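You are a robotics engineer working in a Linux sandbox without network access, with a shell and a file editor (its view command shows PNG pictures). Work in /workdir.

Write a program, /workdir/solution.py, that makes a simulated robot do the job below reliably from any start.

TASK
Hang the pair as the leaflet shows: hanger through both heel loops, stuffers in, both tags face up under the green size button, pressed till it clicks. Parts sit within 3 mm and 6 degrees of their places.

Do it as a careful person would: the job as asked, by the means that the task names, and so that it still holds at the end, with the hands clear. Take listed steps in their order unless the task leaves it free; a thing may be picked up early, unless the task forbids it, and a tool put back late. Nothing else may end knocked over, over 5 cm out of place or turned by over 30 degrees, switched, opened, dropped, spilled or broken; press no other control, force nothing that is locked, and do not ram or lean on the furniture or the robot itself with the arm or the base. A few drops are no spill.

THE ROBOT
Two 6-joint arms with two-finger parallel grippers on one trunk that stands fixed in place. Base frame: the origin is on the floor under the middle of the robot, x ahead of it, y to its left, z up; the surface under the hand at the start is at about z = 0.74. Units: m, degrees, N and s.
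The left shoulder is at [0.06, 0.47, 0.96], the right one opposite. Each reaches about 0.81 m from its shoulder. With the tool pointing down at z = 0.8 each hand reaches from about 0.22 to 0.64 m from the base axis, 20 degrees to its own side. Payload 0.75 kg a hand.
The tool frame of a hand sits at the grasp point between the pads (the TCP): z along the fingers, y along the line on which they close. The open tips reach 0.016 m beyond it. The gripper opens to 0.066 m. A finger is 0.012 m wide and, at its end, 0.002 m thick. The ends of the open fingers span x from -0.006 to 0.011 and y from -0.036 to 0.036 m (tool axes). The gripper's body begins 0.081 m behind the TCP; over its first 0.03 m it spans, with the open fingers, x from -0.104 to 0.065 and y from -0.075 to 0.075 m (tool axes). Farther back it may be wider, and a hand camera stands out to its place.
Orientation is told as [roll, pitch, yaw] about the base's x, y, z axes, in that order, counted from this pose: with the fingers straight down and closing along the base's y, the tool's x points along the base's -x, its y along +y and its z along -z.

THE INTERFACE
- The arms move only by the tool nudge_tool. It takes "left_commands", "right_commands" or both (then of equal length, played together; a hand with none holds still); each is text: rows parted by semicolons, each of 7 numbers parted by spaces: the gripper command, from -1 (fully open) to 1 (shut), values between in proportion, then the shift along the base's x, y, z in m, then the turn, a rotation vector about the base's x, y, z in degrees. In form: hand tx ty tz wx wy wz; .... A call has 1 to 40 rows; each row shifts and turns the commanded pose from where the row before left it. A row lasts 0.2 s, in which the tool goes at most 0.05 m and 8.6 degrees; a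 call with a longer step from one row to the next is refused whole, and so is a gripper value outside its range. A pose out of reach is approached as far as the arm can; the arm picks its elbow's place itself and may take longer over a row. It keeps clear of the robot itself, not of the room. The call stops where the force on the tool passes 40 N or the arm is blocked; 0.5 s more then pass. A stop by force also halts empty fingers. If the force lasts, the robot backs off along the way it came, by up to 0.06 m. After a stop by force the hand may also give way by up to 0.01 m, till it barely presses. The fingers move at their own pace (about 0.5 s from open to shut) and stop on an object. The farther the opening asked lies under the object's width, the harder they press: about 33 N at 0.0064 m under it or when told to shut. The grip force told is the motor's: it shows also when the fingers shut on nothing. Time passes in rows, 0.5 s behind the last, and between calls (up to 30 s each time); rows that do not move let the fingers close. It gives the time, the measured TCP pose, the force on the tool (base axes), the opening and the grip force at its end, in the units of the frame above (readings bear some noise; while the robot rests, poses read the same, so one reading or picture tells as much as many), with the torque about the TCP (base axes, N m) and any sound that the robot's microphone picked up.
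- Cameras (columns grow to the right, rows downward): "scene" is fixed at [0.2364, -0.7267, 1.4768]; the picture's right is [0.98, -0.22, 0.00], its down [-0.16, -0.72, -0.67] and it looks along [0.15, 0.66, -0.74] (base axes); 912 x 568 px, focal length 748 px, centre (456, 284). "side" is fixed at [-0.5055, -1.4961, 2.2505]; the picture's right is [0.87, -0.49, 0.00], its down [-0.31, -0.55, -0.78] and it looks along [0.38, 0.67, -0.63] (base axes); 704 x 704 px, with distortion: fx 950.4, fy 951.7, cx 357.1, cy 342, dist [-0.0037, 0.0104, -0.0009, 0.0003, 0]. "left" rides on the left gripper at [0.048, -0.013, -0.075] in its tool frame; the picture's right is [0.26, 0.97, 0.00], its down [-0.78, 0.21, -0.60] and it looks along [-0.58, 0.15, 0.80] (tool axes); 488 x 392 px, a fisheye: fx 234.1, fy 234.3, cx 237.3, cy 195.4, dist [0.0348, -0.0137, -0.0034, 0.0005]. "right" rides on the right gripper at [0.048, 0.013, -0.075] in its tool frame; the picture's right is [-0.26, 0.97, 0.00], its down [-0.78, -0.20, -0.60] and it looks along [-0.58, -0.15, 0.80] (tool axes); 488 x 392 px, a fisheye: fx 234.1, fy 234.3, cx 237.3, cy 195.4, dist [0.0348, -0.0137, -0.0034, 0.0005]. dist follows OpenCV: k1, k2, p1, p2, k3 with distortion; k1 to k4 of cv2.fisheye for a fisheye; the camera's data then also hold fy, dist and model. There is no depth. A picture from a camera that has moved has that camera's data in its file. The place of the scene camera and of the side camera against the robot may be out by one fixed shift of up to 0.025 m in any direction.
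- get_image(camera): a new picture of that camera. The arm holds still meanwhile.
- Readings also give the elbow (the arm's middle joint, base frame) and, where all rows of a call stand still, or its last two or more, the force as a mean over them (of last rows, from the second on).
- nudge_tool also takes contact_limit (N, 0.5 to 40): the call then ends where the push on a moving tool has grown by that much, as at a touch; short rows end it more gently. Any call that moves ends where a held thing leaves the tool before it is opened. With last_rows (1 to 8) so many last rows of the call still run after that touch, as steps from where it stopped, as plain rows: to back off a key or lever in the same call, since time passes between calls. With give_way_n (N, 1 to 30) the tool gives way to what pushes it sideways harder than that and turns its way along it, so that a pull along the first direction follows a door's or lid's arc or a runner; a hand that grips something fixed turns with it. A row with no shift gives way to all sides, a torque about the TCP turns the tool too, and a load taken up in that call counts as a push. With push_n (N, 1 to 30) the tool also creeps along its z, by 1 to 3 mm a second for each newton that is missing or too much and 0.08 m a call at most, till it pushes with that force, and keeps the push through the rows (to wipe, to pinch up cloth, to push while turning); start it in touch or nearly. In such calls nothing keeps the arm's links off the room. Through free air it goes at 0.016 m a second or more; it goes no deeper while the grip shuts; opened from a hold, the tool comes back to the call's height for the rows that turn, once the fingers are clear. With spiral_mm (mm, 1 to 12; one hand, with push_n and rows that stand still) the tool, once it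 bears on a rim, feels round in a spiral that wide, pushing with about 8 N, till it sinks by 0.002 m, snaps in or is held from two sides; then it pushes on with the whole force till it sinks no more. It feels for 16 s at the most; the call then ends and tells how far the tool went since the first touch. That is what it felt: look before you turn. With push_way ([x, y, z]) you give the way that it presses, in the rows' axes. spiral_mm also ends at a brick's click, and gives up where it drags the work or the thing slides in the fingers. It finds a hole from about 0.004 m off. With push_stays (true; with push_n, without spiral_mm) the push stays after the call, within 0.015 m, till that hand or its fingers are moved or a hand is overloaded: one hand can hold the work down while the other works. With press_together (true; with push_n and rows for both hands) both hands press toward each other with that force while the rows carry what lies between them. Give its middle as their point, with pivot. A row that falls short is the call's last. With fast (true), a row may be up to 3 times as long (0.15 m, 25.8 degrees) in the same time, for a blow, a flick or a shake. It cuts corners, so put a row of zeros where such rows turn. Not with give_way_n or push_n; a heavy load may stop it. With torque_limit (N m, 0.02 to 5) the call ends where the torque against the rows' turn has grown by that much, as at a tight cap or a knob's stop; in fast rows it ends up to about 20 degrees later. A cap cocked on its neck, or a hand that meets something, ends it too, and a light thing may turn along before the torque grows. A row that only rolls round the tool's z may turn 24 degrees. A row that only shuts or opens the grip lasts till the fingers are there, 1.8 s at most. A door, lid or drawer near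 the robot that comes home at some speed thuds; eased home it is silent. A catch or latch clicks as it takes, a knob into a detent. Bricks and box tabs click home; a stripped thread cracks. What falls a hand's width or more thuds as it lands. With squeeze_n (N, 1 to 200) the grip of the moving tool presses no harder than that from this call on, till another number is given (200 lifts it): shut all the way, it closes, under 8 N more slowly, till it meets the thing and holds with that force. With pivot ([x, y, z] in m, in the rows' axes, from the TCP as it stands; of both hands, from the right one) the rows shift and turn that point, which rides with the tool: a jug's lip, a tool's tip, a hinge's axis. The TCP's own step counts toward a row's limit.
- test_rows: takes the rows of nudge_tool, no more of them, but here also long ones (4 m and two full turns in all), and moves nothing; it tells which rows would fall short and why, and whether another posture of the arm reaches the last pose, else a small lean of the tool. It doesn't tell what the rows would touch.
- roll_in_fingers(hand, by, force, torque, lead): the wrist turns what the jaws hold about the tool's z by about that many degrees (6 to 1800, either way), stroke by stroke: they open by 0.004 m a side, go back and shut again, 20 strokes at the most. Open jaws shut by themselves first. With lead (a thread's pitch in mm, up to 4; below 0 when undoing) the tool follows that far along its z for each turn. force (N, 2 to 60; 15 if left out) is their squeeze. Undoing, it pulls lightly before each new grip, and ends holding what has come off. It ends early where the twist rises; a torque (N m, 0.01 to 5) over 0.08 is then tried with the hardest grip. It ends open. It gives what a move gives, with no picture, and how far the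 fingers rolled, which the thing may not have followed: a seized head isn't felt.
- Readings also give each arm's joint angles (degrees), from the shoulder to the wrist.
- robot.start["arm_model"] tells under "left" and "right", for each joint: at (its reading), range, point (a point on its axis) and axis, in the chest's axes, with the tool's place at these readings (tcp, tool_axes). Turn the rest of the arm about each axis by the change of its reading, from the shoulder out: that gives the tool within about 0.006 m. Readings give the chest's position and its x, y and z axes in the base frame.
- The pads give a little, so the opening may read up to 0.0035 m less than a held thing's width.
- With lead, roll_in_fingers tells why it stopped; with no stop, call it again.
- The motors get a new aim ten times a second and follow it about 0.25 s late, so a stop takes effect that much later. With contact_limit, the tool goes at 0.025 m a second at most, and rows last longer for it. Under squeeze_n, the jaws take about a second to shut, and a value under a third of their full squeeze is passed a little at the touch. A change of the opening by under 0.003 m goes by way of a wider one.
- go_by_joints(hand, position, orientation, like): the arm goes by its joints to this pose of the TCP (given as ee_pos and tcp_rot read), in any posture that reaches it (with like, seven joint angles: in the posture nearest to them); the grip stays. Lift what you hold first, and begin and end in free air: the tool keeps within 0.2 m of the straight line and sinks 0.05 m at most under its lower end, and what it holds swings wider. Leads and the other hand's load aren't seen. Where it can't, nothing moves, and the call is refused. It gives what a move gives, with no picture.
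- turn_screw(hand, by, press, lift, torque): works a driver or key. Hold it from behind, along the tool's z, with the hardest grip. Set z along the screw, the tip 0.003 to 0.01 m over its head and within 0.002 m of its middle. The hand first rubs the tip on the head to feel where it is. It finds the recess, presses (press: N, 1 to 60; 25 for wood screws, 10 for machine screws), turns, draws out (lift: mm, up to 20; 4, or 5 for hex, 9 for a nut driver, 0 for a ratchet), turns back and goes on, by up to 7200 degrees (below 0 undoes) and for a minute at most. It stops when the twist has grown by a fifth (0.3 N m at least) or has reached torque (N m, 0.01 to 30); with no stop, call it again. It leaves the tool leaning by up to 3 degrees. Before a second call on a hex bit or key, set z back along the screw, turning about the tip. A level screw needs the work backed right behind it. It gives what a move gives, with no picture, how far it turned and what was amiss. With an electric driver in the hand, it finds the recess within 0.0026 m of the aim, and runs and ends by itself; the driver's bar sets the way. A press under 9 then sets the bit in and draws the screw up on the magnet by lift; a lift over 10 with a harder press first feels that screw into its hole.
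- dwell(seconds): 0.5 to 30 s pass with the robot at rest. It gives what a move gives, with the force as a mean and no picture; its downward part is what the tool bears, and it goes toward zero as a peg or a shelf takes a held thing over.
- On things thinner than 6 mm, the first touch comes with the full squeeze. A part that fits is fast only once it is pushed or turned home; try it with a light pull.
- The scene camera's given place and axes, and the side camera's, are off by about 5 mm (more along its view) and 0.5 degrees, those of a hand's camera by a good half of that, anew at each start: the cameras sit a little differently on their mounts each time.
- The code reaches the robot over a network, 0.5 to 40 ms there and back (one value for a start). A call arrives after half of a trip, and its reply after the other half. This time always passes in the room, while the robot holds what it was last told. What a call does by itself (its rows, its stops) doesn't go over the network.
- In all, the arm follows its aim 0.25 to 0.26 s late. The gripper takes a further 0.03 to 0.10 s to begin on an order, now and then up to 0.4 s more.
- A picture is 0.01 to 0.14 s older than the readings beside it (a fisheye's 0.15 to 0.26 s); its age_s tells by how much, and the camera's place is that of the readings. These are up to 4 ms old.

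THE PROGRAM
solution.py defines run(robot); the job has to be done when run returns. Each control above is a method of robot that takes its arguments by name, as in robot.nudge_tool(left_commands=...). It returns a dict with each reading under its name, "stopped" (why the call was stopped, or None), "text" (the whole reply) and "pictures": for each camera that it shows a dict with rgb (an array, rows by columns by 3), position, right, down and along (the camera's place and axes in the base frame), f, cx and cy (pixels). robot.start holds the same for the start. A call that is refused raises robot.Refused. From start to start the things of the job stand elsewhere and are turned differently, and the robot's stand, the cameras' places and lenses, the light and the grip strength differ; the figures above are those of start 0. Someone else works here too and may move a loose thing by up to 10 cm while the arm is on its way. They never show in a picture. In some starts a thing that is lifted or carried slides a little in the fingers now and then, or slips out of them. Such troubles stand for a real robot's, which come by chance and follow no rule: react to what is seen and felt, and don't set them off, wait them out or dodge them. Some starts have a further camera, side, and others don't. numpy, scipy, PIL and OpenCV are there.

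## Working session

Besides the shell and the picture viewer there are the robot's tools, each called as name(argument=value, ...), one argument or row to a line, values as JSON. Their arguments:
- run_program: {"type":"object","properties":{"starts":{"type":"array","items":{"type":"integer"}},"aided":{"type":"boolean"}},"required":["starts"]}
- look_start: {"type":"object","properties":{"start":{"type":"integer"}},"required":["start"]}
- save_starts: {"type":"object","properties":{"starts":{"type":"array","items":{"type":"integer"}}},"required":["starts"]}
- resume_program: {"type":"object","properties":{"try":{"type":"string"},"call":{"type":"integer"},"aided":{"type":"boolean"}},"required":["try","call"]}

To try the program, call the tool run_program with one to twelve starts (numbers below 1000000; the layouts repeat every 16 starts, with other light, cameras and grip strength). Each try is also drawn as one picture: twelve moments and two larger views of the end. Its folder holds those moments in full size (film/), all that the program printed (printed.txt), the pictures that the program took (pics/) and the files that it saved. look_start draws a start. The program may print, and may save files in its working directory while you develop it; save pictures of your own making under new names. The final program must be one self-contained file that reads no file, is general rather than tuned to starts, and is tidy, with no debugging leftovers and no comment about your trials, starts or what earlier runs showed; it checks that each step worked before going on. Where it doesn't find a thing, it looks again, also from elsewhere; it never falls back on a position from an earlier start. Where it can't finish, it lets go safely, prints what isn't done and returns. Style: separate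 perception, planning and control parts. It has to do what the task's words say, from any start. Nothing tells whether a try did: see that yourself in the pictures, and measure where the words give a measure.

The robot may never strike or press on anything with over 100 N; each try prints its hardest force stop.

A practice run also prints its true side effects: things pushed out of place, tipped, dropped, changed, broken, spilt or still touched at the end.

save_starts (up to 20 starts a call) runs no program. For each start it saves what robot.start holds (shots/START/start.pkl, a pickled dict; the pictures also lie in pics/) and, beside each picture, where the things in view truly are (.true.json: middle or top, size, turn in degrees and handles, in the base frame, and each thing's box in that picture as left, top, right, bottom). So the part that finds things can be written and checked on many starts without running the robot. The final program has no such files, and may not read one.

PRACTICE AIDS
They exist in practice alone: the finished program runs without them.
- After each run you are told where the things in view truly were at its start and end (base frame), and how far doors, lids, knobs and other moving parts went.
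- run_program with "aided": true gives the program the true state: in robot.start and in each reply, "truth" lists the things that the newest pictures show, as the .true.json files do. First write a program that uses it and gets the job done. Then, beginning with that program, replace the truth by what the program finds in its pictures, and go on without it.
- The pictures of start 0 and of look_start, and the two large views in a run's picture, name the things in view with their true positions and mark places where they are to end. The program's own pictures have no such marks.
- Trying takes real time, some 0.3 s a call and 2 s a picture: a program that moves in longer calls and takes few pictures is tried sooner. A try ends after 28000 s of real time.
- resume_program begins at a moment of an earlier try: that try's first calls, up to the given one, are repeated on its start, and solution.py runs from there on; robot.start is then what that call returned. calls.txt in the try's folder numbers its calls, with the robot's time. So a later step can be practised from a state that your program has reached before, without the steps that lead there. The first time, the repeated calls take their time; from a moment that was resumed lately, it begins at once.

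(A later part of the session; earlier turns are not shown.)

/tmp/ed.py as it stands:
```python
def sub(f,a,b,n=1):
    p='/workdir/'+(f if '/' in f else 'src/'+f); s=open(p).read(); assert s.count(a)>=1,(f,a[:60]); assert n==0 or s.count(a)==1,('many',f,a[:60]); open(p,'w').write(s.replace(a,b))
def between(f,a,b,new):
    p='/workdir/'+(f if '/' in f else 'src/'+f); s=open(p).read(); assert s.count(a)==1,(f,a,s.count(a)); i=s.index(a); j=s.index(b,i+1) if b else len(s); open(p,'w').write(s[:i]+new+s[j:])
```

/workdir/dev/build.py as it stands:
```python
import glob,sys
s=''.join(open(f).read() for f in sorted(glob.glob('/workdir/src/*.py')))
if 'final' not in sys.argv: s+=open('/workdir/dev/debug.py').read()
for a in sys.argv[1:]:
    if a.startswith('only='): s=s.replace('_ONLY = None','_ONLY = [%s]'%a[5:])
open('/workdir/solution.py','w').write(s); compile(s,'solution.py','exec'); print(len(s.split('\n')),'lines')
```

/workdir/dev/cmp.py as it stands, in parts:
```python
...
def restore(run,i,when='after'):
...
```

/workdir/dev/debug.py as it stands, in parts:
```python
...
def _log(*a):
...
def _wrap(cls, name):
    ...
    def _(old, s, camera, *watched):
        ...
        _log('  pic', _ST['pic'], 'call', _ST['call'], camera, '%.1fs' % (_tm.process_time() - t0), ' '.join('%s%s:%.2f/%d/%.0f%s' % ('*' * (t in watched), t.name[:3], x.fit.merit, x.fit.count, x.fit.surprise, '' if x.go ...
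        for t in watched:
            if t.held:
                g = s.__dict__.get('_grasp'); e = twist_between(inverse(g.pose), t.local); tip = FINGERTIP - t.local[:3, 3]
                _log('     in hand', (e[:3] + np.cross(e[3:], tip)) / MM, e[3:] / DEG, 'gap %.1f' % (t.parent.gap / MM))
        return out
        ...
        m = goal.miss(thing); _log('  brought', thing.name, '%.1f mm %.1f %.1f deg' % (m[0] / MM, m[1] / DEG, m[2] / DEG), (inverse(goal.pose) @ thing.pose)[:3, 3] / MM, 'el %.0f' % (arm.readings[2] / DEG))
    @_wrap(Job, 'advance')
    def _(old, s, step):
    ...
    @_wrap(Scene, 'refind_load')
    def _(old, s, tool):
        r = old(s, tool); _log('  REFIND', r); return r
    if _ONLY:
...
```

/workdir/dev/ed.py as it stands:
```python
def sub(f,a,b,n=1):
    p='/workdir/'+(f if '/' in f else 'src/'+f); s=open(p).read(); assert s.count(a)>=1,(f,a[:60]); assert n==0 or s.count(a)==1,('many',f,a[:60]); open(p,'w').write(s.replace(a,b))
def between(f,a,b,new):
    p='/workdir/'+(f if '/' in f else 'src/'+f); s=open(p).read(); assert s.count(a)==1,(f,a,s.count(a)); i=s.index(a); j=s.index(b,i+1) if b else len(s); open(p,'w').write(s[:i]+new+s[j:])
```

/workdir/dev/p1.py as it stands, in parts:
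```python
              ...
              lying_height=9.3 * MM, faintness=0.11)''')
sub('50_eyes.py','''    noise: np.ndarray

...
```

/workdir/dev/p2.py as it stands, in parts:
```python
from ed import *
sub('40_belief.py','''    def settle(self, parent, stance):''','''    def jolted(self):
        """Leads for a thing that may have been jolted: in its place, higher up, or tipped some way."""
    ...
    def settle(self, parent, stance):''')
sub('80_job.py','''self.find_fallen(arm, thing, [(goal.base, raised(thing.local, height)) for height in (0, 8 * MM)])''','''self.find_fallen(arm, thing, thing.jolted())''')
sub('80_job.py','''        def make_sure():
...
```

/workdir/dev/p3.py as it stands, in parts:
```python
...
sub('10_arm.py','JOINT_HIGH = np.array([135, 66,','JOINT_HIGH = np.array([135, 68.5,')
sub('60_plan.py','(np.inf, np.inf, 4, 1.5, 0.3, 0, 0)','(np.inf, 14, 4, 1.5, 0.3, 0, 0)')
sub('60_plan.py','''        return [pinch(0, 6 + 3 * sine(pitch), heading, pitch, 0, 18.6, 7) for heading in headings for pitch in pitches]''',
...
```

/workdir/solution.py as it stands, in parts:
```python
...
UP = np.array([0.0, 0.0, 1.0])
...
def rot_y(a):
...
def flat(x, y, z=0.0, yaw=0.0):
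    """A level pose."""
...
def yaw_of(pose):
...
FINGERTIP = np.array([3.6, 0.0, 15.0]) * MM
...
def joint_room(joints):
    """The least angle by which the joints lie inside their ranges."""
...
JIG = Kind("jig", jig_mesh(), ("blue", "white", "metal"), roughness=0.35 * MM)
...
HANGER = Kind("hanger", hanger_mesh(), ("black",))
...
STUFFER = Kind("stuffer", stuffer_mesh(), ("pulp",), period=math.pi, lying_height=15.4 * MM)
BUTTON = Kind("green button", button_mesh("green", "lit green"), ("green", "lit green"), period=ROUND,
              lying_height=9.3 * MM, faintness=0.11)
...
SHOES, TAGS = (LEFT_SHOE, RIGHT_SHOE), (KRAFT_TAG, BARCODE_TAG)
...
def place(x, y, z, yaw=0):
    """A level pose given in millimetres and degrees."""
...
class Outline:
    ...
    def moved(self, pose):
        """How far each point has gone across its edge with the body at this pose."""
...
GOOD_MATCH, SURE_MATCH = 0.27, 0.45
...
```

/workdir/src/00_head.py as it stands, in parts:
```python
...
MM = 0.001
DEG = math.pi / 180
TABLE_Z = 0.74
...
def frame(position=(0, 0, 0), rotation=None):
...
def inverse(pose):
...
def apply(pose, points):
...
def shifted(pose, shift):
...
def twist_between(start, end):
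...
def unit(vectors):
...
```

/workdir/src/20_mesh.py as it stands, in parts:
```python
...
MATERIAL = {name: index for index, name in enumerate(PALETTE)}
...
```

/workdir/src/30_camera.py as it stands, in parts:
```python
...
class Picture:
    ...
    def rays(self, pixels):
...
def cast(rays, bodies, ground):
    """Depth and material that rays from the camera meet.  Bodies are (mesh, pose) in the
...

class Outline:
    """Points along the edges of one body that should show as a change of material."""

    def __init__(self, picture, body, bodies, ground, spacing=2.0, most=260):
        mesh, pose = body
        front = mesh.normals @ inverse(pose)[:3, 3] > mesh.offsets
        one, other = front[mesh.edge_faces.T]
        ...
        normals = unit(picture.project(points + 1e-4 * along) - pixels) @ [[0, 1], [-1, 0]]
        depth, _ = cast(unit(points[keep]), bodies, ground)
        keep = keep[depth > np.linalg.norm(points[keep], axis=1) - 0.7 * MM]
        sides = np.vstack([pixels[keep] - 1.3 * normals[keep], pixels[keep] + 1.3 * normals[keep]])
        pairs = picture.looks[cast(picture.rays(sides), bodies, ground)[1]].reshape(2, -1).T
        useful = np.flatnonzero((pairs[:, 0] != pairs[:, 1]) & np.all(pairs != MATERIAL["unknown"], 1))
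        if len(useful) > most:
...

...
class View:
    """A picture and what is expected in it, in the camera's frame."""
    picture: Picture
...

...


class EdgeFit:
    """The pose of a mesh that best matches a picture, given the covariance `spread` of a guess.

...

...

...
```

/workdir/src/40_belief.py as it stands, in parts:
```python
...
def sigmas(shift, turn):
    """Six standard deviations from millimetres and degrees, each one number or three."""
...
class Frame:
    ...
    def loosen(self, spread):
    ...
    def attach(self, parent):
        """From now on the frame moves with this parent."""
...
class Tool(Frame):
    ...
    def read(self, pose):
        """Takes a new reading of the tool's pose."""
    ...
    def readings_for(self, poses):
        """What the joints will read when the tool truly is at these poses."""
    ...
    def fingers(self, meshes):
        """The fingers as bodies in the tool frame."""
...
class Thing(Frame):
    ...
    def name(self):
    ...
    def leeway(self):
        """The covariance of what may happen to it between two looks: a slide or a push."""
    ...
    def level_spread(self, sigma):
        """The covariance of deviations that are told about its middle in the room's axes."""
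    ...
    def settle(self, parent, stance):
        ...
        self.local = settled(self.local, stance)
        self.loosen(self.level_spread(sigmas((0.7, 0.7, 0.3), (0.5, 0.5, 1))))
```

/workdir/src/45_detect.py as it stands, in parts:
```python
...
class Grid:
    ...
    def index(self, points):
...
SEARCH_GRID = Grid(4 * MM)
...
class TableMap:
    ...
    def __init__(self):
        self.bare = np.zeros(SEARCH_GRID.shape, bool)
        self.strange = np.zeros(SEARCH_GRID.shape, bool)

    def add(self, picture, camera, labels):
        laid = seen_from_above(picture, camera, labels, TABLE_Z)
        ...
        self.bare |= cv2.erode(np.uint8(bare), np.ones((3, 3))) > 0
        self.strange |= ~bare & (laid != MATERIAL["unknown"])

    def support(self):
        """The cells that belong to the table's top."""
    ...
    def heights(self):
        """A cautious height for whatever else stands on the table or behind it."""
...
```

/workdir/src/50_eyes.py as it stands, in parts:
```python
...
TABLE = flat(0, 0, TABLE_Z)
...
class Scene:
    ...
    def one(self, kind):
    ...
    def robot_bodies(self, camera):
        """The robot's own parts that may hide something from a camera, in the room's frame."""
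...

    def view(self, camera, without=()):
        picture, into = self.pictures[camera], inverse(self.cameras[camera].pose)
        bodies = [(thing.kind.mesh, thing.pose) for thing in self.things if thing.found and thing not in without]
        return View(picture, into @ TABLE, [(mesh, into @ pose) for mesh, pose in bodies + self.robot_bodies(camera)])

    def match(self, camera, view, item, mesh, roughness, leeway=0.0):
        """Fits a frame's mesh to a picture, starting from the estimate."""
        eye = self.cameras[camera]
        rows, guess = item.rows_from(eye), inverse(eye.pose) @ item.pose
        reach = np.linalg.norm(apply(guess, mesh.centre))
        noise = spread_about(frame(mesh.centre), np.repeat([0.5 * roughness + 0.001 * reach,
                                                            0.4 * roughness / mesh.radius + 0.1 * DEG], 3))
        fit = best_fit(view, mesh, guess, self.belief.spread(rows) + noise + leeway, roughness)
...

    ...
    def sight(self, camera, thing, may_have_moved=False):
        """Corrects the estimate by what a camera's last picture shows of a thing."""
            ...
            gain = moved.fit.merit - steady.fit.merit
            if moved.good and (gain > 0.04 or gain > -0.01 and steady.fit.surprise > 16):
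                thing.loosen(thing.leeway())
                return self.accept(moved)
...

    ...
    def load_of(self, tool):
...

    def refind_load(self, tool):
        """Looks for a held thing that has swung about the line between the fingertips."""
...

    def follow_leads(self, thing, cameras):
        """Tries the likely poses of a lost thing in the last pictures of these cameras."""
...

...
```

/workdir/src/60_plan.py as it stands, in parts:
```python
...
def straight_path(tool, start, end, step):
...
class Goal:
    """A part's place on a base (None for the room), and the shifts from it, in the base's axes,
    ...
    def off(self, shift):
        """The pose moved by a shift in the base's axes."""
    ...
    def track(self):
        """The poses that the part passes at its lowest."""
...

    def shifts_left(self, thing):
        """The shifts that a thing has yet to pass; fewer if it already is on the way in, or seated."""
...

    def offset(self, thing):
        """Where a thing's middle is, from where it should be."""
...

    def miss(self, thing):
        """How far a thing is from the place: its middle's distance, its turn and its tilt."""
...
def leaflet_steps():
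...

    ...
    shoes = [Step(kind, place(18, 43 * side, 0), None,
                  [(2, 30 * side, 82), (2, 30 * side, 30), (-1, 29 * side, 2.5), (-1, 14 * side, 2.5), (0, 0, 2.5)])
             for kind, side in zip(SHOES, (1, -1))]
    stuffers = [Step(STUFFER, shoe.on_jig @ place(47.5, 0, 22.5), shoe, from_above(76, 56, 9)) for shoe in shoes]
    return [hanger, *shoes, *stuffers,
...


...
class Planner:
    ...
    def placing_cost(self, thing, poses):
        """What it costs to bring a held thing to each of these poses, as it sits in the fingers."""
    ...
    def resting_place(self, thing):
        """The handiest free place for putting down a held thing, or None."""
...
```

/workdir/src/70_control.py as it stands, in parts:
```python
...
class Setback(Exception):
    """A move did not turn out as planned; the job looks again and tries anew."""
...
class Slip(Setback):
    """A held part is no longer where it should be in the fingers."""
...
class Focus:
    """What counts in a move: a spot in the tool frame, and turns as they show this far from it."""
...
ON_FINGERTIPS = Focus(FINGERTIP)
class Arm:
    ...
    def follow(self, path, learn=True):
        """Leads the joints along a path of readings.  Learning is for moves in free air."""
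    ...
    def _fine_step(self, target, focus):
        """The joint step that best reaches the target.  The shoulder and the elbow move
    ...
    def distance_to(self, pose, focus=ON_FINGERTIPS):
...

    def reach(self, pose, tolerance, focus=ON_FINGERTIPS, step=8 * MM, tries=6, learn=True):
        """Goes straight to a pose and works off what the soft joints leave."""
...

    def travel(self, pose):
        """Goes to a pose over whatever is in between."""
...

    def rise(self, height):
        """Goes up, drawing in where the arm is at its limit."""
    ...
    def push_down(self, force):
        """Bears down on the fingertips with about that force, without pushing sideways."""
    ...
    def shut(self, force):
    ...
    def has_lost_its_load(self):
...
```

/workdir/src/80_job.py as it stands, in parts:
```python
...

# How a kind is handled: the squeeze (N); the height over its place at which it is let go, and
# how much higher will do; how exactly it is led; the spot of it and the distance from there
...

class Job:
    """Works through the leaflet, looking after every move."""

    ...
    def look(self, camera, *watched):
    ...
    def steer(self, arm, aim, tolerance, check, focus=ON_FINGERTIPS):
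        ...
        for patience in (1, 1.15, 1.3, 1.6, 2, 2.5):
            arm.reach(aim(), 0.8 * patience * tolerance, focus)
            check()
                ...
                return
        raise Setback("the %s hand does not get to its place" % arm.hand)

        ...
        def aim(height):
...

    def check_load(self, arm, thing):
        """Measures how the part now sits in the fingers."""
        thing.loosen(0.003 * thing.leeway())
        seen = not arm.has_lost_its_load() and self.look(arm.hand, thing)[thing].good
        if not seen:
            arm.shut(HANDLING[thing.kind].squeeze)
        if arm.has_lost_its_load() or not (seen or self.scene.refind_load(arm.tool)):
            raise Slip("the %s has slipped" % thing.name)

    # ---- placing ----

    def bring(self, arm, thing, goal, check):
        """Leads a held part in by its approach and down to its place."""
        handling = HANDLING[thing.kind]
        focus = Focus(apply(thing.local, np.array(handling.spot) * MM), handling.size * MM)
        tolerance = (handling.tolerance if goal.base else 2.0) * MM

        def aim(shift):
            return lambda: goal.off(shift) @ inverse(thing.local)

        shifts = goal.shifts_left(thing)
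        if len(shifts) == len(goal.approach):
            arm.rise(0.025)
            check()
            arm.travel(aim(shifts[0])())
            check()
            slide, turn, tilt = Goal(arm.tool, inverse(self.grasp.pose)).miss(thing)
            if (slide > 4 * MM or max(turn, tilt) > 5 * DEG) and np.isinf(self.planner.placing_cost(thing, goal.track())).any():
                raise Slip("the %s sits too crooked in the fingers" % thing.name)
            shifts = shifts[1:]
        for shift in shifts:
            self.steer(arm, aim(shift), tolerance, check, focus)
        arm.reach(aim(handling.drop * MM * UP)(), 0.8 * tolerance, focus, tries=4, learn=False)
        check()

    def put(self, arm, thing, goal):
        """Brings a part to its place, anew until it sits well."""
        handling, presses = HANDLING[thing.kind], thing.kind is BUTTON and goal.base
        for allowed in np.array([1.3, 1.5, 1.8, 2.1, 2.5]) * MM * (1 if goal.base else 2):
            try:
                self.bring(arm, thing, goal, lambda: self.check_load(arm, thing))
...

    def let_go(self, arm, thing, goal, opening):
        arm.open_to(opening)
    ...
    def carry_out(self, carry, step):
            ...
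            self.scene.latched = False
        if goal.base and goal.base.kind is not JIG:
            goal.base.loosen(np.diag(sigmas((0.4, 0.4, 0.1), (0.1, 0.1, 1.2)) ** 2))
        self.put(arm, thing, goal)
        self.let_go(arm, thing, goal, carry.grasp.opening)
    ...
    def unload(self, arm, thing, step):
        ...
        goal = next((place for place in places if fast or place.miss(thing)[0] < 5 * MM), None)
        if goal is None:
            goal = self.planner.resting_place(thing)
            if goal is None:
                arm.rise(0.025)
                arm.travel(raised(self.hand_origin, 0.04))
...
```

```bash
cd /workdir && cat dev/cmp.py | head -70; cat dev/fin.py; cd dev && python fin.py 019_start1 019_start6 020_start2 020_start5 020_start8; sed -n 1,32p ../src/20_mesh.py
```

```text
from tl import *
def restore(run,i,when='after'):
    d=pickle.load(open(f'/workdir/runs/{run}/st/{i:03d}.pkl','rb')); st=d[when]
    n=int(run.split('start')[1].split('_')[0])
    base=shot(n%16); base=dict(base); P=dict(base['pictures'])
    if 'side' in st['cams'] and 'side' not in P: P['side']=P['scene']
    base['pictures']={c:P[c] for c in ['left','right']+[c for c in st['cams'] if c not in HANDS]}
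    sc=Scene(base); K={k.name:k for k in [v for v in S.__dict__.values() if isinstance(v,Kind)]+OTHER_BUTTONS}
    fr=sc.belief.frames
    for f,x in zip(fr,st['frames']):
        for k,v in x.items():
            if k=='parent': f.parent=None if v is None else fr[v]
            elif k=='kind':
                if v: f.kind=K[v]
            else: setattr(f,k,v)
    sc.belief.covariance=st['cov'].copy()
    for k in ('bare','strange'):
        a=getattr(sc.table,k); setattr(sc.table,k,np.unpackbits(st[k])[:a.size].reshape(a.shape).astype(bool))
    data=dict(d['data']); data['rgb']=cv2.imdecode(data['rgb'],1); pic=Picture(data); sc.pictures[d['camera']]=pic
    return sc,d,pic
def overlay(sc,cam,scale=2,things=None):
    pic=sc.pictures[cam]; im=cv2.resize(pic.rgb,None,fx=scale,fy=scale,interpolation=cv2.INTER_CUBIC)
    for t in things or sc.things:
        if not t.found: continue
        v=sc.view(cam,[t]); P=inverse(sc.cameras[cam].pose)@t.pose
        try: o=v.outline(t.kind.mesh,P)
        except Exception as e: continue
        if not len(o): continue
        o.scan(4); r,wt=o.matches(P,1.3)
        for p,w in zip((o.pixels+.5)*scale-.5,wt): cv2.circle(im,(int(p[0]*16),int(p[1]*16)),16,(255,255,0) if w>0.3 else (255,0,0),-1,cv2.LINE_AA,4)
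    return im
if __name__=='__main__':
    run=sys.argv[1]
    if sys.argv[2]=='v':
        ims=[]
        for i in sys.argv[3:]:
            raw=i.endswith('r'); sc,d,pic=restore(run,int(i.rstrip('r')))
            s=2 if d['camera'] in HANDS else 1.07 if d['camera']=='scene' else 1.1
            im=cv2.resize(pic.rgb,None,fx=s,fy=s,interpolation=cv2.INTER_CUBIC) if raw else overlay(sc,d['camera'],s)
            c=np.zeros((784,976,3),np.uint8); c[:im.shape[0],:im.shape[1]]=im[:784,:976]; cv2.putText(c,i,(5,25),0,.9,(255,255,255),2); ims.append(c)
        if len(ims)>1 and len(ims)%2: ims.append(0*ims[0])
        im=ims[0] if len(ims)==1 else np.vstack([np.hstack(ims[k:k+2]) for k in range(0,len(ims),2)])
        cv2.imwrite('/workdir/v/o.png',im[...,::-1]); sys.exit()
    for i in sys.argv[2:]:
        sc,d,pic=restore(run,int(i)); T=d['truth']
        if isinstance(T,dict): T=T['things']
        print('pic',i,d['camera'],'jig',np.round(sc.one(JIG).pose[:3,3]/MM,1),'%.1f'%(yaw_of(sc.one(JIG).pose)/DEG))
        for t in sc.things:
            c=[x for x in T or [] if x['name']==NAME.get(t.name)]
            if not c: continue
            m=apply(t.pose,[CEN.get(NAME[t.name],0)*MM,0,0]); x=min(c,key=lambda x:np.linalg.norm(np.array(x['centre'][:2])-m[:2]))
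            if np.linalg.norm(np.array(x['centre'][:2])-m[:2])<.12: print('  %-12s est'%t.name,np.round(m/MM,1),'%.1f'%(yaw_of(t.pose)/DEG),'true',np.round(np.array(x['centre'][:2])/MM),x['foot_top_z'][0],x['yaw']+90)
# true end state of runs, against the hanger's nominal place
import sys,pickle,glob,math,numpy as np
np.set_printoptions(suppress=True,linewidth=200,precision=1)
def state(run,upto=None):
    T={}
    for f in sorted(glob.glob(f'/workdir/runs/{run}/st/*.pkl'))[-2:]:
        t=pickle.load(open(f,'rb'))['truth']; t=t['things'] if isinstance(t,dict) else t
        for n in set(x['name'] for x in t): 
            c=[x for x in t if x['name']==n]
            if len(c)>=len(T.get(n,[])): T[n]=c
    return T
for run in sys.argv[1:]:
    T=state(run); h=T['studded hanger'][0]; J=np.round((np.array(h["centre"][:2])*1e3-(6,0))/50)*50+(6+25.7,0)
    def rel(x): return np.array(x['centre'][:2])*1e3-J
    def yaw(x,n=0,p=360): return (x['yaw']+90-n+p/2)%p-p/2
    out=['%s hanger %s %d'%(run,rel(h)+(25.7,0),yaw(h))]
    for s in sorted(T['light blue trainer'],key=lambda x:-x['centre'][1]):
        side=np.sign(rel(s)[1]); u=min(T['pulp stuffer'],key=lambda x:np.linalg.norm(rel(x)-rel(s))); a=math.radians(yaw(s)); d=rel(u)-rel(s)
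        d=np.array([[math.cos(a),math.sin(a)],[-math.sin(a),math.cos(a)]])@d
        out.append('shoe %s %d stuffer jig %s in shoe %s yaw %d tilt %d'%(rel(s)-(100.3,43*side),yaw(s),rel(u)-(65.5,43*side),d+(34.8,0),yaw(u,0,180),u['tilt']))
    print('\n    '.join(out))
    print('   ',' '.join('%s %s %d t%d'%(n[:5],rel(T[n][0])-(-28.1,y),yaw(T[n][0],a) if y else 0,T[n][0]['tilt']) for n,y,a in (('kraft tag',19.9,-90),('barcode tag',-19.9,90),('green size button',0,0)) if n in T))
019_start1 hanger [ 0. -2.] 2
    shoe [0. 0.] 0 stuffer jig [-0.2 -3. ] in shoe [-0.2 -3. ] yaw 1 tilt 2
    shoe [0. 0.] 1 stuffer jig [-0.2 -1. ] in shoe [-0.2 -0.4] yaw -1 tilt 3
    kraft [ 0.4 -0.9] 1 t0 barco [ 0.4 -1.1] 1 t0 green [ 0.4 -2. ] 0 t0
019_start6 hanger [ 0. -1.] 1
    shoe [0. 0.] 0 stuffer jig [0.8 1. ] in shoe [0.8 1. ] yaw 0 tilt 3
    shoe [-1.  1.] 0 stuffer jig [-1.2 -1. ] in shoe [-0.2 -2. ] yaw 0 tilt 3
    kraft [ 1.4 -1.9] 1 t0 barco [ 2.4 -2.1] 3 t0 green [ 0.4 -1. ] 0 t0
020_start2 hanger [-0.  0.] -1
    shoe [1. 0.] 0 stuffer jig [2.8 1. ] in shoe [1.8 1. ] yaw -1 tilt 3
    shoe [1. 0.] 1 stuffer jig [ 2.8 -2. ] in shoe [ 1.8 -1.4] yaw 1 tilt 3
    kraft [0.4 0.1] 0 t0 barco [ 0.4 -0.1] 1 t0 green [0.4 0. ] 0 t0
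020_start5 hanger [0. 1.] -2
    shoe [1. 1.] 0 stuffer jig [ 2.8 -1. ] in shoe [ 1.8 -2. ] yaw 0 tilt 2
    shoe [0. 0.] 1 stuffer jig [ 0.8 -1. ] in shoe [ 0.8 -0.4] yaw 2 tilt 3
    kraft [0.4 1.1] 1 t0 barco [0.4 0.9] -1 t0 green [0.4 1. ] 0 t0
020_start8 hanger [ 0. -2.] 3
    shoe [-1.  1.] 1 stuffer jig [-1.2  2. ] in shoe [-0.2  1.6] yaw 0 tilt 2
    shoe [-1. -1.] 0 stuffer jig [-0.2  1. ] in shoe [0.8 2. ] yaw 0 tilt 2
    kraft [ 0.4 -1.9] 0 t0 barco [ 1.4 -2.1] 2 t0 green [ 0.4 -2. ] 0 t0
# ======================================================================================
# Models: meshes
# ======================================================================================

# Colours of the materials; they are used relative to each other, so a colour cast does no harm.
PALETTE = {
    "table": (74, 107, 92), "white": (221, 215, 207), "metal": (169, 166, 172),
    "blue": (35, 60, 90), "black": (47, 46, 47), "wood": (144, 110, 77),
    "kraft": (207, 168, 114), "print": (105, 83, 70), "cloth": (155, 177, 199),
    "purple": (136, 120, 176), "lining": (52, 45, 81), "sole": (147, 144, 151),
    "pulp": (135, 127, 114), "green": (32, 87, 44), "lit green": (79, 154, 94),
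    "yellow": (198, 170, 52), "red": (181, 59, 59), "steel": (144, 140, 144), "unknown": (0, 0, 0),
}
MATERIAL = {name: index for index, name in enumerate(PALETTE)}


class Mesh:
    """Triangles with materials, joined from lofts given in millimetres."""

    def __init__(self, lofts):
        starts = np.cumsum([0] + [len(v) for v, _, _ in lofts])
        self.vertices = np.vstack([v for v, _, _ in lofts]) * MM
        self.faces = np.vstack([f + s for (_, f, _), s in zip(lofts, starts)])
        self.materials = np.concatenate([m for _, _, m in lofts])
        a, b, c = self.vertices[self.faces].transpose(1, 0, 2)
        self.normals = unit(np.cross(b - a, c - a))
        self.offsets = np.sum(self.normals * a, axis=1)
        pairs = np.sort(self.faces[:, [0, 1, 1, 2, 2, 0]].reshape(-1, 2), axis=1)
        order = np.lexsort(pairs.T)
        self.edges = pairs[order[::2]]
        self.edge_faces = order.reshape(-1, 2) // 3
        one, other = self.edge_faces.T
```

```bash
cd /workdir && cat > dev/e1.py <<'EOF'
from ed import *
# C: background of held things
between('30_camera.py','class Outline:','        front = mesh.normals @ inverse','''class Outline:
    """Points along the edges of one body that should show as a change of material."""

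    def __init__(self, view, mesh, pose, spacing=2.0, most=260):
        picture, bodies = view.picture, view.bodies + [(mesh, pose)]
''')
sub('30_camera.py','depth, _ = cast(unit(points[keep]), bodies, ground)','depth, _ = cast(unit(points[keep]), bodies, view.ground)')
sub('30_camera.py','''        pairs = picture.looks[cast(picture.rays(sides), bodies, ground)[1]].reshape(2, -1).T
''','''        pairs = view.materials(picture.rays(sides), bodies).reshape(2, -1).T
''')
between('30_camera.py','''    """A picture and what is expected in it''','class EdgeFit','''    """A picture and what is expected in it, in the camera's frame.  If given, `is_plain` tells of
    points in the table's plane whether bare table shows there."""
    picture: Picture
    ground: np.ndarray
    bodies: list
    is_plain: object = None

    def materials(self, rays, bodies):
        depth, materials = cast(rays, bodies, self.ground)
        if self.is_plain:
            materials[(materials == MATERIAL["table"]) & ~self.is_plain(rays * depth[:, None])] = MATERIAL["unknown"]
        return self.picture.looks[materials]

    def outline(self, mesh, pose):
        return Outline(self, mesh, pose)


''')
sub('45_detect.py','''        self.strange = np.zeros(SEARCH_GRID.shape, bool)
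''','''        self.strange = np.zeros(SEARCH_GRID.shape, bool)
        self.plain = np.ones(SEARCH_GRID.shape, bool)
''')
sub('45_detect.py','''        self.strange |= ~bare & (laid != MATERIAL["unknown"])
''','''        self.strange |= ~bare & (laid != MATERIAL["unknown"])
        self.plain = (cv2.dilate(np.uint8(self.support()), np.ones((11, 11))) > 0) & (self.heights() == TABLE_Z)
''')
between('50_eyes.py','    def view(self, camera, without=()):','    def match(','''    def view(self, camera, without=()):
        """What a camera should see around some things.  Behind a held one there may be anything."""
        pose = self.cameras[camera].pose
        bodies = [(thing.kind.mesh, thing.pose) for thing in self.things if thing.found and thing not in without]
        view = View(self.pictures[camera], inverse(pose) @ TABLE,
                    [(mesh, inverse(pose) @ place) for mesh, place in bodies + self.robot_bodies(camera)])
        if any(thing.held for thing in without):
            view.is_plain = lambda points: self.table.plain[SEARCH_GRID.index(apply(pose, points))]
        return view

''')
sub('dev/cmp.py',"    data=dict(d['data'])","    sc.table.plain=(cv2.dilate(np.uint8(sc.table.support()), np.ones((11, 11))) > 0) & (sc.table.heights() == TABLE_Z)\n    data=dict(d['data'])")
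EOF
cd dev && python e1.py && cd .. && grep -n "Outline(" src/* && python dev/build.py && cat dev/tl.py | head -20
cat > dev/hs.py <<'EOF'
from cmp import *
import glob,re
for run in sys.argv[1:]:
    L=open(f'/workdir/runs/{run}/log.txt').read().split('\n')
    for k,l in enumerate(L[:-1]):
        if ' pic ' in l and 'in hand' in L[k+1]:
            i=int(l.split()[2]); sc,d,pic=restore(run,i,'before'); t=sc.things[d['watched'][0]]; cam=d['camera']
            v=sc.view(cam,[t]); a=sc.match(cam,v,t,t.kind.mesh,t.kind.roughness); b=sc.match(cam,v,t,t.kind.mesh,t.kind.roughness,t.leeway())
            e=twist_between(a.fit.pose,b.fit.pose); sh=np.linalg.norm(apply(a.fit.pose,t.kind.mesh.centre)-apply(b.fit.pose,t.kind.mesh.centre))/MM
            g=b.fit.merit-a.fit.merit
            if (b.good and (g>0.04 or g>-0.01 and a.fit.surprise>16)) or not a.good: print(run,i,t.name[:7],'steady %.2f/%d/%.0f moved %.2f/%d/%.0f shift %.1f turn %.1f'%(a.fit.merit,a.fit.count,a.fit.surprise,b.fit.merit,b.fit.count,b.fit.surprise,sh,np.linalg.norm(e[3:])/DEG),'REF' if a.refuted else '',flush=True)
EOF
cd dev; ls ../runs | tail -12 | tr '\n' ' '; (python hs.py 020_start8 020_start5 019_start1 > /tmp/h1.txt &  python hs.py 020_start2 020_start15 019_start6 > /tmp/h2.txt; wait); cat /tmp/h1.txt /tmp/h2.txt
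```

```text
src/30_camera.py:221:        return Outline(self, mesh, pose)
2655 lines
import sys,time,pickle,json,glob; sys.path.insert(0,'/workdir/dev')
import lib
S=lib.load('98'); globals().update({k:v for k,v in S.__dict__.items() if not k.startswith('__')})
from mont import pics,montage
np.set_printoptions(suppress=True,linewidth=200,precision=2)
def shot(n): return pickle.load(open(f'/workdir/shots/{n}/start.pkl','rb'))
def truth(n):
    T={}
    for f in glob.glob(f'/workdir/shots/{n}/pics/*.true.json'):
        for t in json.load(open(f))['things']: T[t['name'],tuple(t['centre'])]=t
    return list(T.values())
CEN={'light blue trainer':82.3,'studded hanger':-25.7,'kraft tag':-19.9,'barcode tag':-19.9}
NAME={'left shoe':'light blue trainer','right shoe':'light blue trainer','hanger':'studded hanger','kraft tag':'kraft tag','barcode tag':'barcode tag','stuffer':'pulp stuffer','rest':'tag rest','green button':'green size button','yellow button':'yellow size button','red button':'red size button'}
def tpose(t): return flat(*t['centre'][:2],t['foot_top_z'][0],(t['yaw']+90)*DEG)@flat(-CEN.get(t['name'],0)*MM,0)
def draw(scene,cam,pic,things=None,scale=1.5,crop=None):
    im=cv2.resize(pic.rgb,None,fx=scale,fy=scale,interpolation=cv2.INTER_CUBIC)
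    for t in things or scene.things:
        if not t.found: continue
        v=scene.view(cam,pic,[t]); P=inverse(scene.cameras[cam].pose)@t.pose
        try: o=v.outline(t.kind.mesh,P)
017_start3 017_start7 018_start0 018_start14 018_start7 019_start1 019_start6 019_start8 020_start15 020_start2 020_start5 020_start8 020_start8 44 right s steady 0.39/156/2 moved 0.44/157/0 shift 0.7 turn 0.8 
020_start8 89 barcode steady 0.56/260/2 moved 0.60/260/2 shift 2.5 turn 2.9 
020_start5 8 hanger steady 0.18/260/26 moved 0.57/260/5 shift 1.0 turn 9.3 REF
020_start5 9 hanger steady 0.58/260/33 moved 0.59/260/0 shift 0.1 turn 0.4 
020_start5 20 right s steady 0.32/229/40 moved 0.44/219/3 shift 2.3 turn 2.0 
020_start5 90 stuffer steady -0.23/6/0 moved -0.23/6/0 shift 0.0 turn 0.0 
020_start5 91 stuffer steady 0.23/35/1 moved 0.26/34/0 shift 0.5 turn 0.4 
020_start5 92 stuffer steady 0.18/118/5 moved 0.39/102/12 shift 7.3 turn 5.7 
020_start5 93 stuffer steady 0.57/134/17 moved 0.60/134/10 shift 0.7 turn 0.8 
020_start2 152 green b steady 0.16/51/0 moved 0.16/51/0 shift 0.0 turn 0.2 
020_start2 154 green b steady 0.14/51/0 moved 0.15/51/0 shift 0.0 turn 0.1 
020_start15 49 green b steady 0.47/53/0 moved 0.52/53/0 shift 0.4 turn 0.3 
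020_start15 63 right s steady 0.34/220/9 moved 0.40/224/0 shift 0.5 turn 1.0 
020_start15 64 right s steady 0.28/225/13 moved 0.41/215/1 shift 1.1 turn 1.9 
020_start15 65 right s steady 0.35/223/11 moved 0.40/216/0 shift 0.5 turn 1.3 
020_start15 68 right s steady 0.15/206/4 moved 0.36/216/4 shift 2.9 turn 7.4 REF
020_start15 69 right s steady 0.26/188/11 moved 0.36/196/1 shift 1.3 turn 2.2 
020_start15 108 hanger steady 0.29/260/48 moved 0.60/260/11 shift 2.4 turn 6.7 
020_start15 109 hanger steady 0.65/260/20 moved 0.65/260/1 shift 0.2 turn 0.3 
020_start15 110 hanger steady 0.55/260/38 moved 0.64/260/3 shift 0.4 turn 2.2 
020_start15 111 hanger steady 0.63/260/18 moved 0.63/260/1 shift 0.2 turn 0.5 
020_start15 112 hanger steady 0.29/260/39 moved 0.59/260/15 shift 2.6 turn 7.0 
020_start15 113 hanger steady 0.66/260/41 moved 0.66/260/1 shift 0.1 turn 0.3 
020_start15 114 hanger steady 0.64/260/29 moved 0.64/260/1 shift 0.2 turn 0.4 
020_start15 115 hanger steady 0.63/260/33 moved 0.63/260/1 shift 0.2 turn 0.5 
020_start15 116 hanger steady 0.23/260/9 moved 0.59/260/16 shift 0.9 turn 7.7 
020_start15 117 hanger steady 0.59/260/108 moved 0.67/260/2 shift 0.2 turn 0.9 
020_start15 118 hanger steady 0.64/260/77 moved 0.63/260/1 shift 0.3 turn 0.3 
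020_start15 119 hanger steady 0.66/260/27 moved 0.66/260/1 shift 0.2 turn 0.5 
020_start15 120 hanger steady 0.62/260/18 moved 0.63/260/1 shift 0.5 turn 1.2 
020_start15 121 hanger steady 0.65/260/62 moved 0.69/260/2 shift 0.7 turn 1.5 
020_start15 122 hanger steady 0.72/260/27 moved 0.72/260/1 shift 0.3 turn 0.5 
020_start15 126 hanger steady 0.01/260/0 moved 0.02/260/2 shift 2.6 turn 1.7 REF
020_start15 137 hanger steady 0.31/260/1 moved 0.39/42/1 shift 3.3 turn 0.8 
020_start15 138 hanger steady 0.22/260/4 moved 0.22/260/1 shift 0.3 turn 0.4 
020_start15 140 hanger steady -0.02/260/0 moved 0.07/260/18 shift 4.7 turn 8.2 REF
020_start15 141 hanger steady -0.02/260/1 moved -0.03/260/2 shift 2.5 turn 4.2 REF
020_start15 142 hanger steady -0.02/260/0 moved -0.02/260/0 shift 1.5 turn 0.7 REF
020_start15 154 hanger steady 0.44/188/19 moved 0.48/109/4 shift 0.4 turn 0.6 
020_start15 160 hanger steady 0.25/214/25 moved 0.70/206/5 shift 1.1 turn 10.2 
020_start15 162 hanger steady 0.42/209/43 moved 0.71/209/5 shift 2.0 turn 7.8 
020_start15 164 hanger steady 0.71/207/17 moved 0.72/207/1 shift 0.5 turn 1.2 
020_start15 166 hanger steady 0.70/211/15 moved 0.75/207/1 shift 1.1 turn 2.1 
020_start15 167 hanger steady 0.71/219/20 moved 0.75/219/1 shift 1.0 turn 3.6 
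020_start15 187 hanger steady 0.49/201/34 moved 0.74/199/4 shift 2.6 turn 7.6 
020_start15 190 hanger steady 0.71/193/18 moved 0.75/193/2 shift 0.7 turn 2.2 
020_start15 191 hanger steady 0.71/203/38 moved 0.71/205/2 shift 1.8 turn 4.3 
020_start15 197 hanger steady 0.49/205/8 moved 0.53/205/3 shift 0.8 turn 3.3 
020_start15 209 hanger steady 0.24/260/23 moved 0.62/260/5 shift 0.4 turn 8.1 
020_start15 211 hanger steady 0.20/260/5 moved 0.61/260/6 shift 0.9 turn 9.3 REF
020_start15 215 hanger steady 0.58/260/20 moved 0.62/260/3 shift 0.3 turn 2.8 
020_start15 227 hanger steady 0.25/226/1 moved 0.24/260/0 shift 1.3 turn 0.9 
020_start15 230 hanger steady 0.56/260/29 moved 0.61/260/1 shift 0.2 turn 2.4 
020_start15 233 hanger steady 0.12/260/7 moved 0.57/260/4 shift 0.6 turn 8.9 REF
020_start15 234 hanger steady 0.17/260/25 moved 0.55/260/4 shift 0.6 turn 8.5 REF
020_start15 274 hanger steady 0.45/260/28 moved 0.57/260/13 shift 1.2 turn 6.5 
020_start15 275 hanger steady 0.66/260/22 moved 0.66/260/0 shift 0.1 turn 0.3 
020_start15 276 hanger steady 0.64/260/28 moved 0.66/260/0 shift 0.2 turn 0.5 
020_start15 277 hanger steady 0.65/260/22 moved 0.65/260/0 shift 0.0 turn 0.2 
020_start15 278 hanger steady 0.47/260/63 moved 0.63/260/9 shift 1.4 turn 6.4 
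020_start15 280 hanger steady 0.68/260/29 moved 0.68/260/0 shift 0.2 turn 0.2 
020_start15 283 hanger steady 0.45/260/32 moved 0.69/260/4 shift 0.7 turn 3.1 
020_start15 285 hanger steady 0.42/260/27 moved 0.69/260/13 shift 0.4 turn 6.4 
019_start6 18 stuffer steady 0.52/111/17 moved 0.54/112/4 shift 0.1 turn 0.3 
019_start6 54 stuffer steady 0.53/106/15 moved 0.60/105/1 shift 1.6 turn 0.3 
019_start6 87 barcode steady 0.67/260/68 moved 0.67/260/1 shift 0.5 turn 0.9 
```

```bash
cd /workdir && cat > dev/e2.py <<'EOF'
from ed import *
# eyes
sub('50_eyes.py','''            if moved.good and (gain > 0.04 or gain > -0.01 and steady.fit.surprise > 16):
''','''            needed = -0.01 if steady.fit.surprise > 16 else 0.04 + 0.5 * max(0, steady.fit.merit - SURE_MATCH)
            if moved.good and gain > needed:
''')
sub('50_eyes.py','0.4 * roughness / mesh.radius + 0.1 * DEG], 3))','roughness / mesh.radius + 0.25 * DEG], 3))')
between('50_eyes.py','    def refind_load(self, tool):','    def follow_leads','''    def jostle(self, thing, times=1):
        """A thing may have turned within its play, and what lies on it with it or not."""
        riders = [other for other in self.things if other.parent is thing]
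        for rider in riders:
            rider.attach(thing.parent)
        for part in [thing] + riders:
            part.loosen(np.diag(times * sigmas((0.15, 0.15, 0.02), (0.02, 0.02, 0.7))) ** 2)
        for rider in riders:
            rider.attach(thing)

    def refind_load(self, tool, to_beat):
        """Looks for a held thing that has swung about the line between the fingertips."""
        thing = self.load_of(tool)
        view, pivot, local = self.view(tool.hand, [thing]), frame(FINGERTIP), thing.local
        trials = []
        for angle in np.arange(-60, 61, 10) * DEG:
            thing.local = pivot @ frame((0, 0, 0), rot_y(angle)) @ inverse(pivot) @ local
            fit = self.match(tool.hand, view, thing, thing.kind.mesh, thing.kind.roughness, 3 * thing.leeway()).fit
            trials.append((fit.merit, tool.camera.local @ fit.pose))
        merit, best = max(trials, key=lambda trial: trial[0])
        found = merit > max(GOOD_MATCH, to_beat + 0.12)
        thing.local = best if found else local
        thing.loosen(found * thing.leeway())
        return found and self.sight(tool.hand, thing).good

''')
sub('dev/debug.py','''    def _(old, s, tool):
        r = old(s, tool);''','''    def _(old, s, tool, m):
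        r = old(s, tool, m);''')
sub('40_belief.py','''        self.loosen(self.level_spread(sigmas((0.7, 0.7, 0.3), (0.5, 0.5, 1))))''',
'''        rocking = 1.5 if self.kind is STUFFER else 0.5
        self.loosen(self.level_spread(sigmas((0.7, 0.7, 0.3), (rocking, rocking, 1))))''')
# plan
between('60_plan.py','    def shifts_left(self, thing):','    def offset(self, thing):','''    def leg_of(self, thing):
        """The index of the last shift that a thing on its way in has passed, or the number of shifts
        if it is seated.  None if it is not on its way in."""
        offset = apply(self.local, (inverse(self.pose) @ thing.pose)[:3, 3]) - self.local[:3, 3]
        legs = np.diff(self.approach, axis=0, append=np.zeros((1, 3)))
        shares = np.clip(np.sum((offset - self.approach) * legs, axis=1) / np.sum(legs * legs, axis=1), 0, 1)
        aside = np.linalg.norm(self.approach + shares[:, None] * legs - offset, axis=1)
        if self.base is None or aside.min() > 8 * MM or max(self.miss(thing)[1:]) > 25 * DEG:
            return None
        if np.linalg.norm(offset) > 8 * MM:
            return max(1, np.argmin(aside))
        return len(legs) - (not offset[2] < 4 * MM < self.approach[-1, 2])

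''')
sub('60_plan.py','(-1, 29 * side, 2.5), (-1, 14 * side, 2.5), (0, 0, 2.5)])','(2, 29 * side, 1), (2, 14 * side, 1), (2, 0, 1)])')
sub('60_plan.py','place(47.5, 0, 22.5)','place(47, 0, 23.3)')
# arm
between('70_control.py','    def reach(self, pose','    def travel(','''    def reach(self, pose, tolerance, focus=ON_FINGERTIPS, tries=6, learn=True):
        """Goes straight to a pose and works off what the soft joints leave.  Returns False if
        something holds the hand back."""
        if joint_room(self.tool.readings_for(pose)) < -9 * DEG:
            raise Setback("a pose is out of the %s arm's reach" % self.hand)
        distance, stalls = self.distance_to(pose, focus), 0
        for _ in range(tries):
            if distance < tolerance or stalls == 2:
                break
            if distance > 5 * MM:
                self.follow(straight_path(self.tool, self.tool.pose, pose, 8 * MM), learn)
            else:
                self.follow([self.readings + self._fine_step(self.tool.readings_for(pose), focus)], learn)
            before, distance = distance, self.distance_to(pose, focus)
            stalls = stalls + 1 if distance > max(3 * MM, 0.5 * before) else 0
        return stalls < 2

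''')
# job
between('80_job.py','# How a kind is handled','class Job:','''# How a kind is handled: the squeeze (N); by how much it is tipped back on its way in, so that a toe
# does not drag (degrees); the height over its place at which it is let go, and how much higher will
# do; how exactly it is led, and how exactly set down; the spot of it and the distance from there
# that count (all millimetres).
Handling = collections.namedtuple("Handling", "squeeze lean drop slack tolerance accuracy spot size")
HANDLING = {HANGER: Handling(25, 0, 0.0, 2.0, 1.0, 1.3, (0, 0, 0), 30),
            BUTTON: Handling(25, 0, 0.0, 1.0, 1.0, 1.3, (0, 0, 0), 20),
            STUFFER: Handling(12, 0, 1.7, 2.0, 1.0, 0.8, (0, 0, 15), 30),
            **dict.fromkeys(SHOES, Handling(25, 3, 1.0, 1.0, 1.5, 1.3, (40, 0, 55), 50)),
            **dict.fromkeys(TAGS, Handling(12, 0, 0.5, 5.0, 1.0, 1.3, (0, 0, 0), 25))}


''')
between('80_job.py','''            arm.reach(aim(), 0.8 * patience * tolerance, focus)''','''        raise Setback("the %s hand does not get''','''            is_free = arm.reach(aim(), 0.8 * patience * tolerance, focus)
            check()
            if arm.distance_to(aim(), focus) < patience * tolerance:
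                return
            if not is_free:
                break
''')
between('80_job.py','    def check_load(self, arm, thing):','    def let_go(','''    def check_load(self, arm, thing):
        """Measures how the part now sits in the fingers."""
        thing.loosen(0.003 * thing.leeway())
        if not arm.has_lost_its_load():
            sighting = self.look(arm.hand, thing)[thing]
            if sighting.good:
                return
            arm.shut(HANDLING[thing.kind].squeeze)
        if arm.has_lost_its_load() or not self.scene.refind_load(arm.tool, sighting.fit.merit) and sighting.refuted:
            raise Slip("the %s has slipped" % thing.name)

    # ---- placing ----

    def aim_on_the_way(self, thing, goal, shift):
        """Where the tool must be for a held part to be at a shift of a goal's approach."""
        return goal.off(shift) @ frame((0, 0, 0), rot_y(-HANDLING[thing.kind].lean * DEG)) @ inverse(thing.local)

    def bring(self, arm, thing, goal, check):
        """Leads a held part in by its approach and down to its place."""
        handling = HANDLING[thing.kind]
        focus = Focus(apply(thing.local, np.array(handling.spot) * MM), handling.size * MM)
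        tolerance = (handling.tolerance if goal.base else 2.0) * MM
        leg = goal.leg_of(thing)
        if leg is None:
            arm.rise(0.025)
            check()
            arm.travel(self.aim_on_the_way(thing, goal, goal.approach[0]))
            check()
            slide, turn, tilt = Goal(arm.tool, inverse(self.grasp.pose)).miss(thing)
            if (slide > 4 * MM or max(turn, tilt) > 5 * DEG) and np.isinf(self.planner.placing_cost(thing, goal.track())).any():
                raise Slip("the %s sits too crooked in the fingers" % thing.name)
        for shift in goal.approach[leg or 1:]:
            self.steer(arm, lambda: self.aim_on_the_way(thing, goal, shift), tolerance, check, focus)
        arm.reach(goal.off(handling.drop * MM * UP) @ inverse(thing.local), 0.7 * tolerance, focus, tries=4, learn=False)
        check()

    def back_out(self, arm, thing, goal):
        """Leads a part that is on its way in back along that way."""
        for shift in goal.approach[goal.leg_of(thing) or 0:0:-1]:
            arm.reach(self.aim_on_the_way(thing, goal, shift), 2 * MM, tries=3)

    def put(self, arm, thing, goal):
        """Brings a part to its place, anew until it sits well."""
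        handling, hanger = HANDLING[thing.kind], self.scene.one(HANGER)
        presses = thing.kind is BUTTON and goal.base

        def check():
            if goal.base and thing is not hanger:
                self.scene.jostle(hanger)
            self.check_load(arm, thing)

        for allowed in (handling.accuracy + np.array([0, 0.2, 0.5, 0.8, 1.2])) * MM * (1 if goal.base else 2):
            try:
                self.bring(arm, thing, goal, check)
                offset = goal.offset(thing) - handling.drop * MM * UP
                if presses:
                    self.press(arm, thing, offset)
                elif np.linalg.norm(offset[:2]) < allowed and abs(offset[2]) < allowed + handling.slack * MM:
                    return
            except Slip:
                raise
            except Setback:
                arm.shut(handling.squeeze)
                check()
            if presses and self.scene.latched:
                return self.square_up(arm, hanger)
        raise Setback("the %s does not go home" % thing.name)

    def press(self, arm, thing, offset):
        """Presses the button, if it sits on the stud, ever harder until it has clicked."""
        for force in range(8, 33, 6) if offset[2] < 10 * MM or self.scene.latched else ():
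            arm.push_down(force)
            if self.scene.latched:
                break
        arm.push_down(0)
        self.check_load(arm, thing)

    def square_up(self, arm, hanger):
        """Turns the hanger, by the button on its stud, to the middle of its play on the pins."""
        for _ in range(6):
            self.scene.jostle(hanger, 2)
            self.look(arm.hand, hanger)
            turn = yaw_of(inverse(self.scene.one(JIG).pose) @ hanger.pose)
            if abs(turn) < DEG:
                break
            arm.reach(hanger.pose @ flat(0, 0, 0, -turn) @ inverse(hanger.pose) @ arm.tool.pose, 0, tries=1, learn=False)

''')
sub('80_job.py','''        if goal.base and goal.base.kind is not JIG:
            goal.base.loosen(np.diag(sigmas((0.4, 0.4, 0.1), (0.1, 0.1, 1.2)) ** 2))
''','''        if goal.base and goal.base.kind is not JIG:
            self.scene.jostle(goal.base, 2)
''')
sub('80_job.py','''        if goal is None:
            goal = self.planner.resting_place(thing)
''','''        if goal is None:
            self.back_out(arm, thing, places[0])
            goal = self.planner.resting_place(thing)
''')
sub('dev/debug.py','''    @_wrap(Job, 'advance')''','''    @_wrap(Job, 'square_up')
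    def _(old, s, arm, h):
        old(s, arm, h); _log('  SQUARED %.1f' % (yaw_of(inverse(s.scene.one(JIG).pose) @ h.pose) / DEG))
    @_wrap(Job, 'advance')''')
sub('dev/sm.sh','FALLEN','SQUARED')
sub('dev/debug.py','''        for t in watched:
            if t.held:''','''        for t in watched:
            if t.kind is HANGER and not t.held and t.parent: _log('     hanger', t.local[:3, 3] / MM, '%.1f' % (yaw_of(t.local) / DEG))
            if t.held:''')
EOF
cd dev && python e2.py && cd .. && python dev/build.py && python -m pyflakes solution.py 2>&1 | head; grep -n "shifts_left" -r src dev/debug.py
```

```text
2706 lines
python3.13: No module named pyflakes
```

```bash
cd /workdir && cat > dev/e3.py <<'EOF'
from ed import *
sub('80_job.py','arm.reach(self.aim_on_the_way(thing, goal, shift), 2 * MM, tries=3)','arm.reach(shifted(arm.tool.pose, (goal.off(shift) - thing.pose)[:3, 3]), 2 * MM, tries=3)')
EOF
cd dev && python e3.py && cd .. && python dev/build.py && grep -n "def shifted" -A4 src/00_head.py
```

```text
2706 lines
79:def shifted(pose, shift):
80-    return frame(pose[:3, 3] + shift, pose[:3, :3])
81-
82-
83-def raised(pose, height):
```

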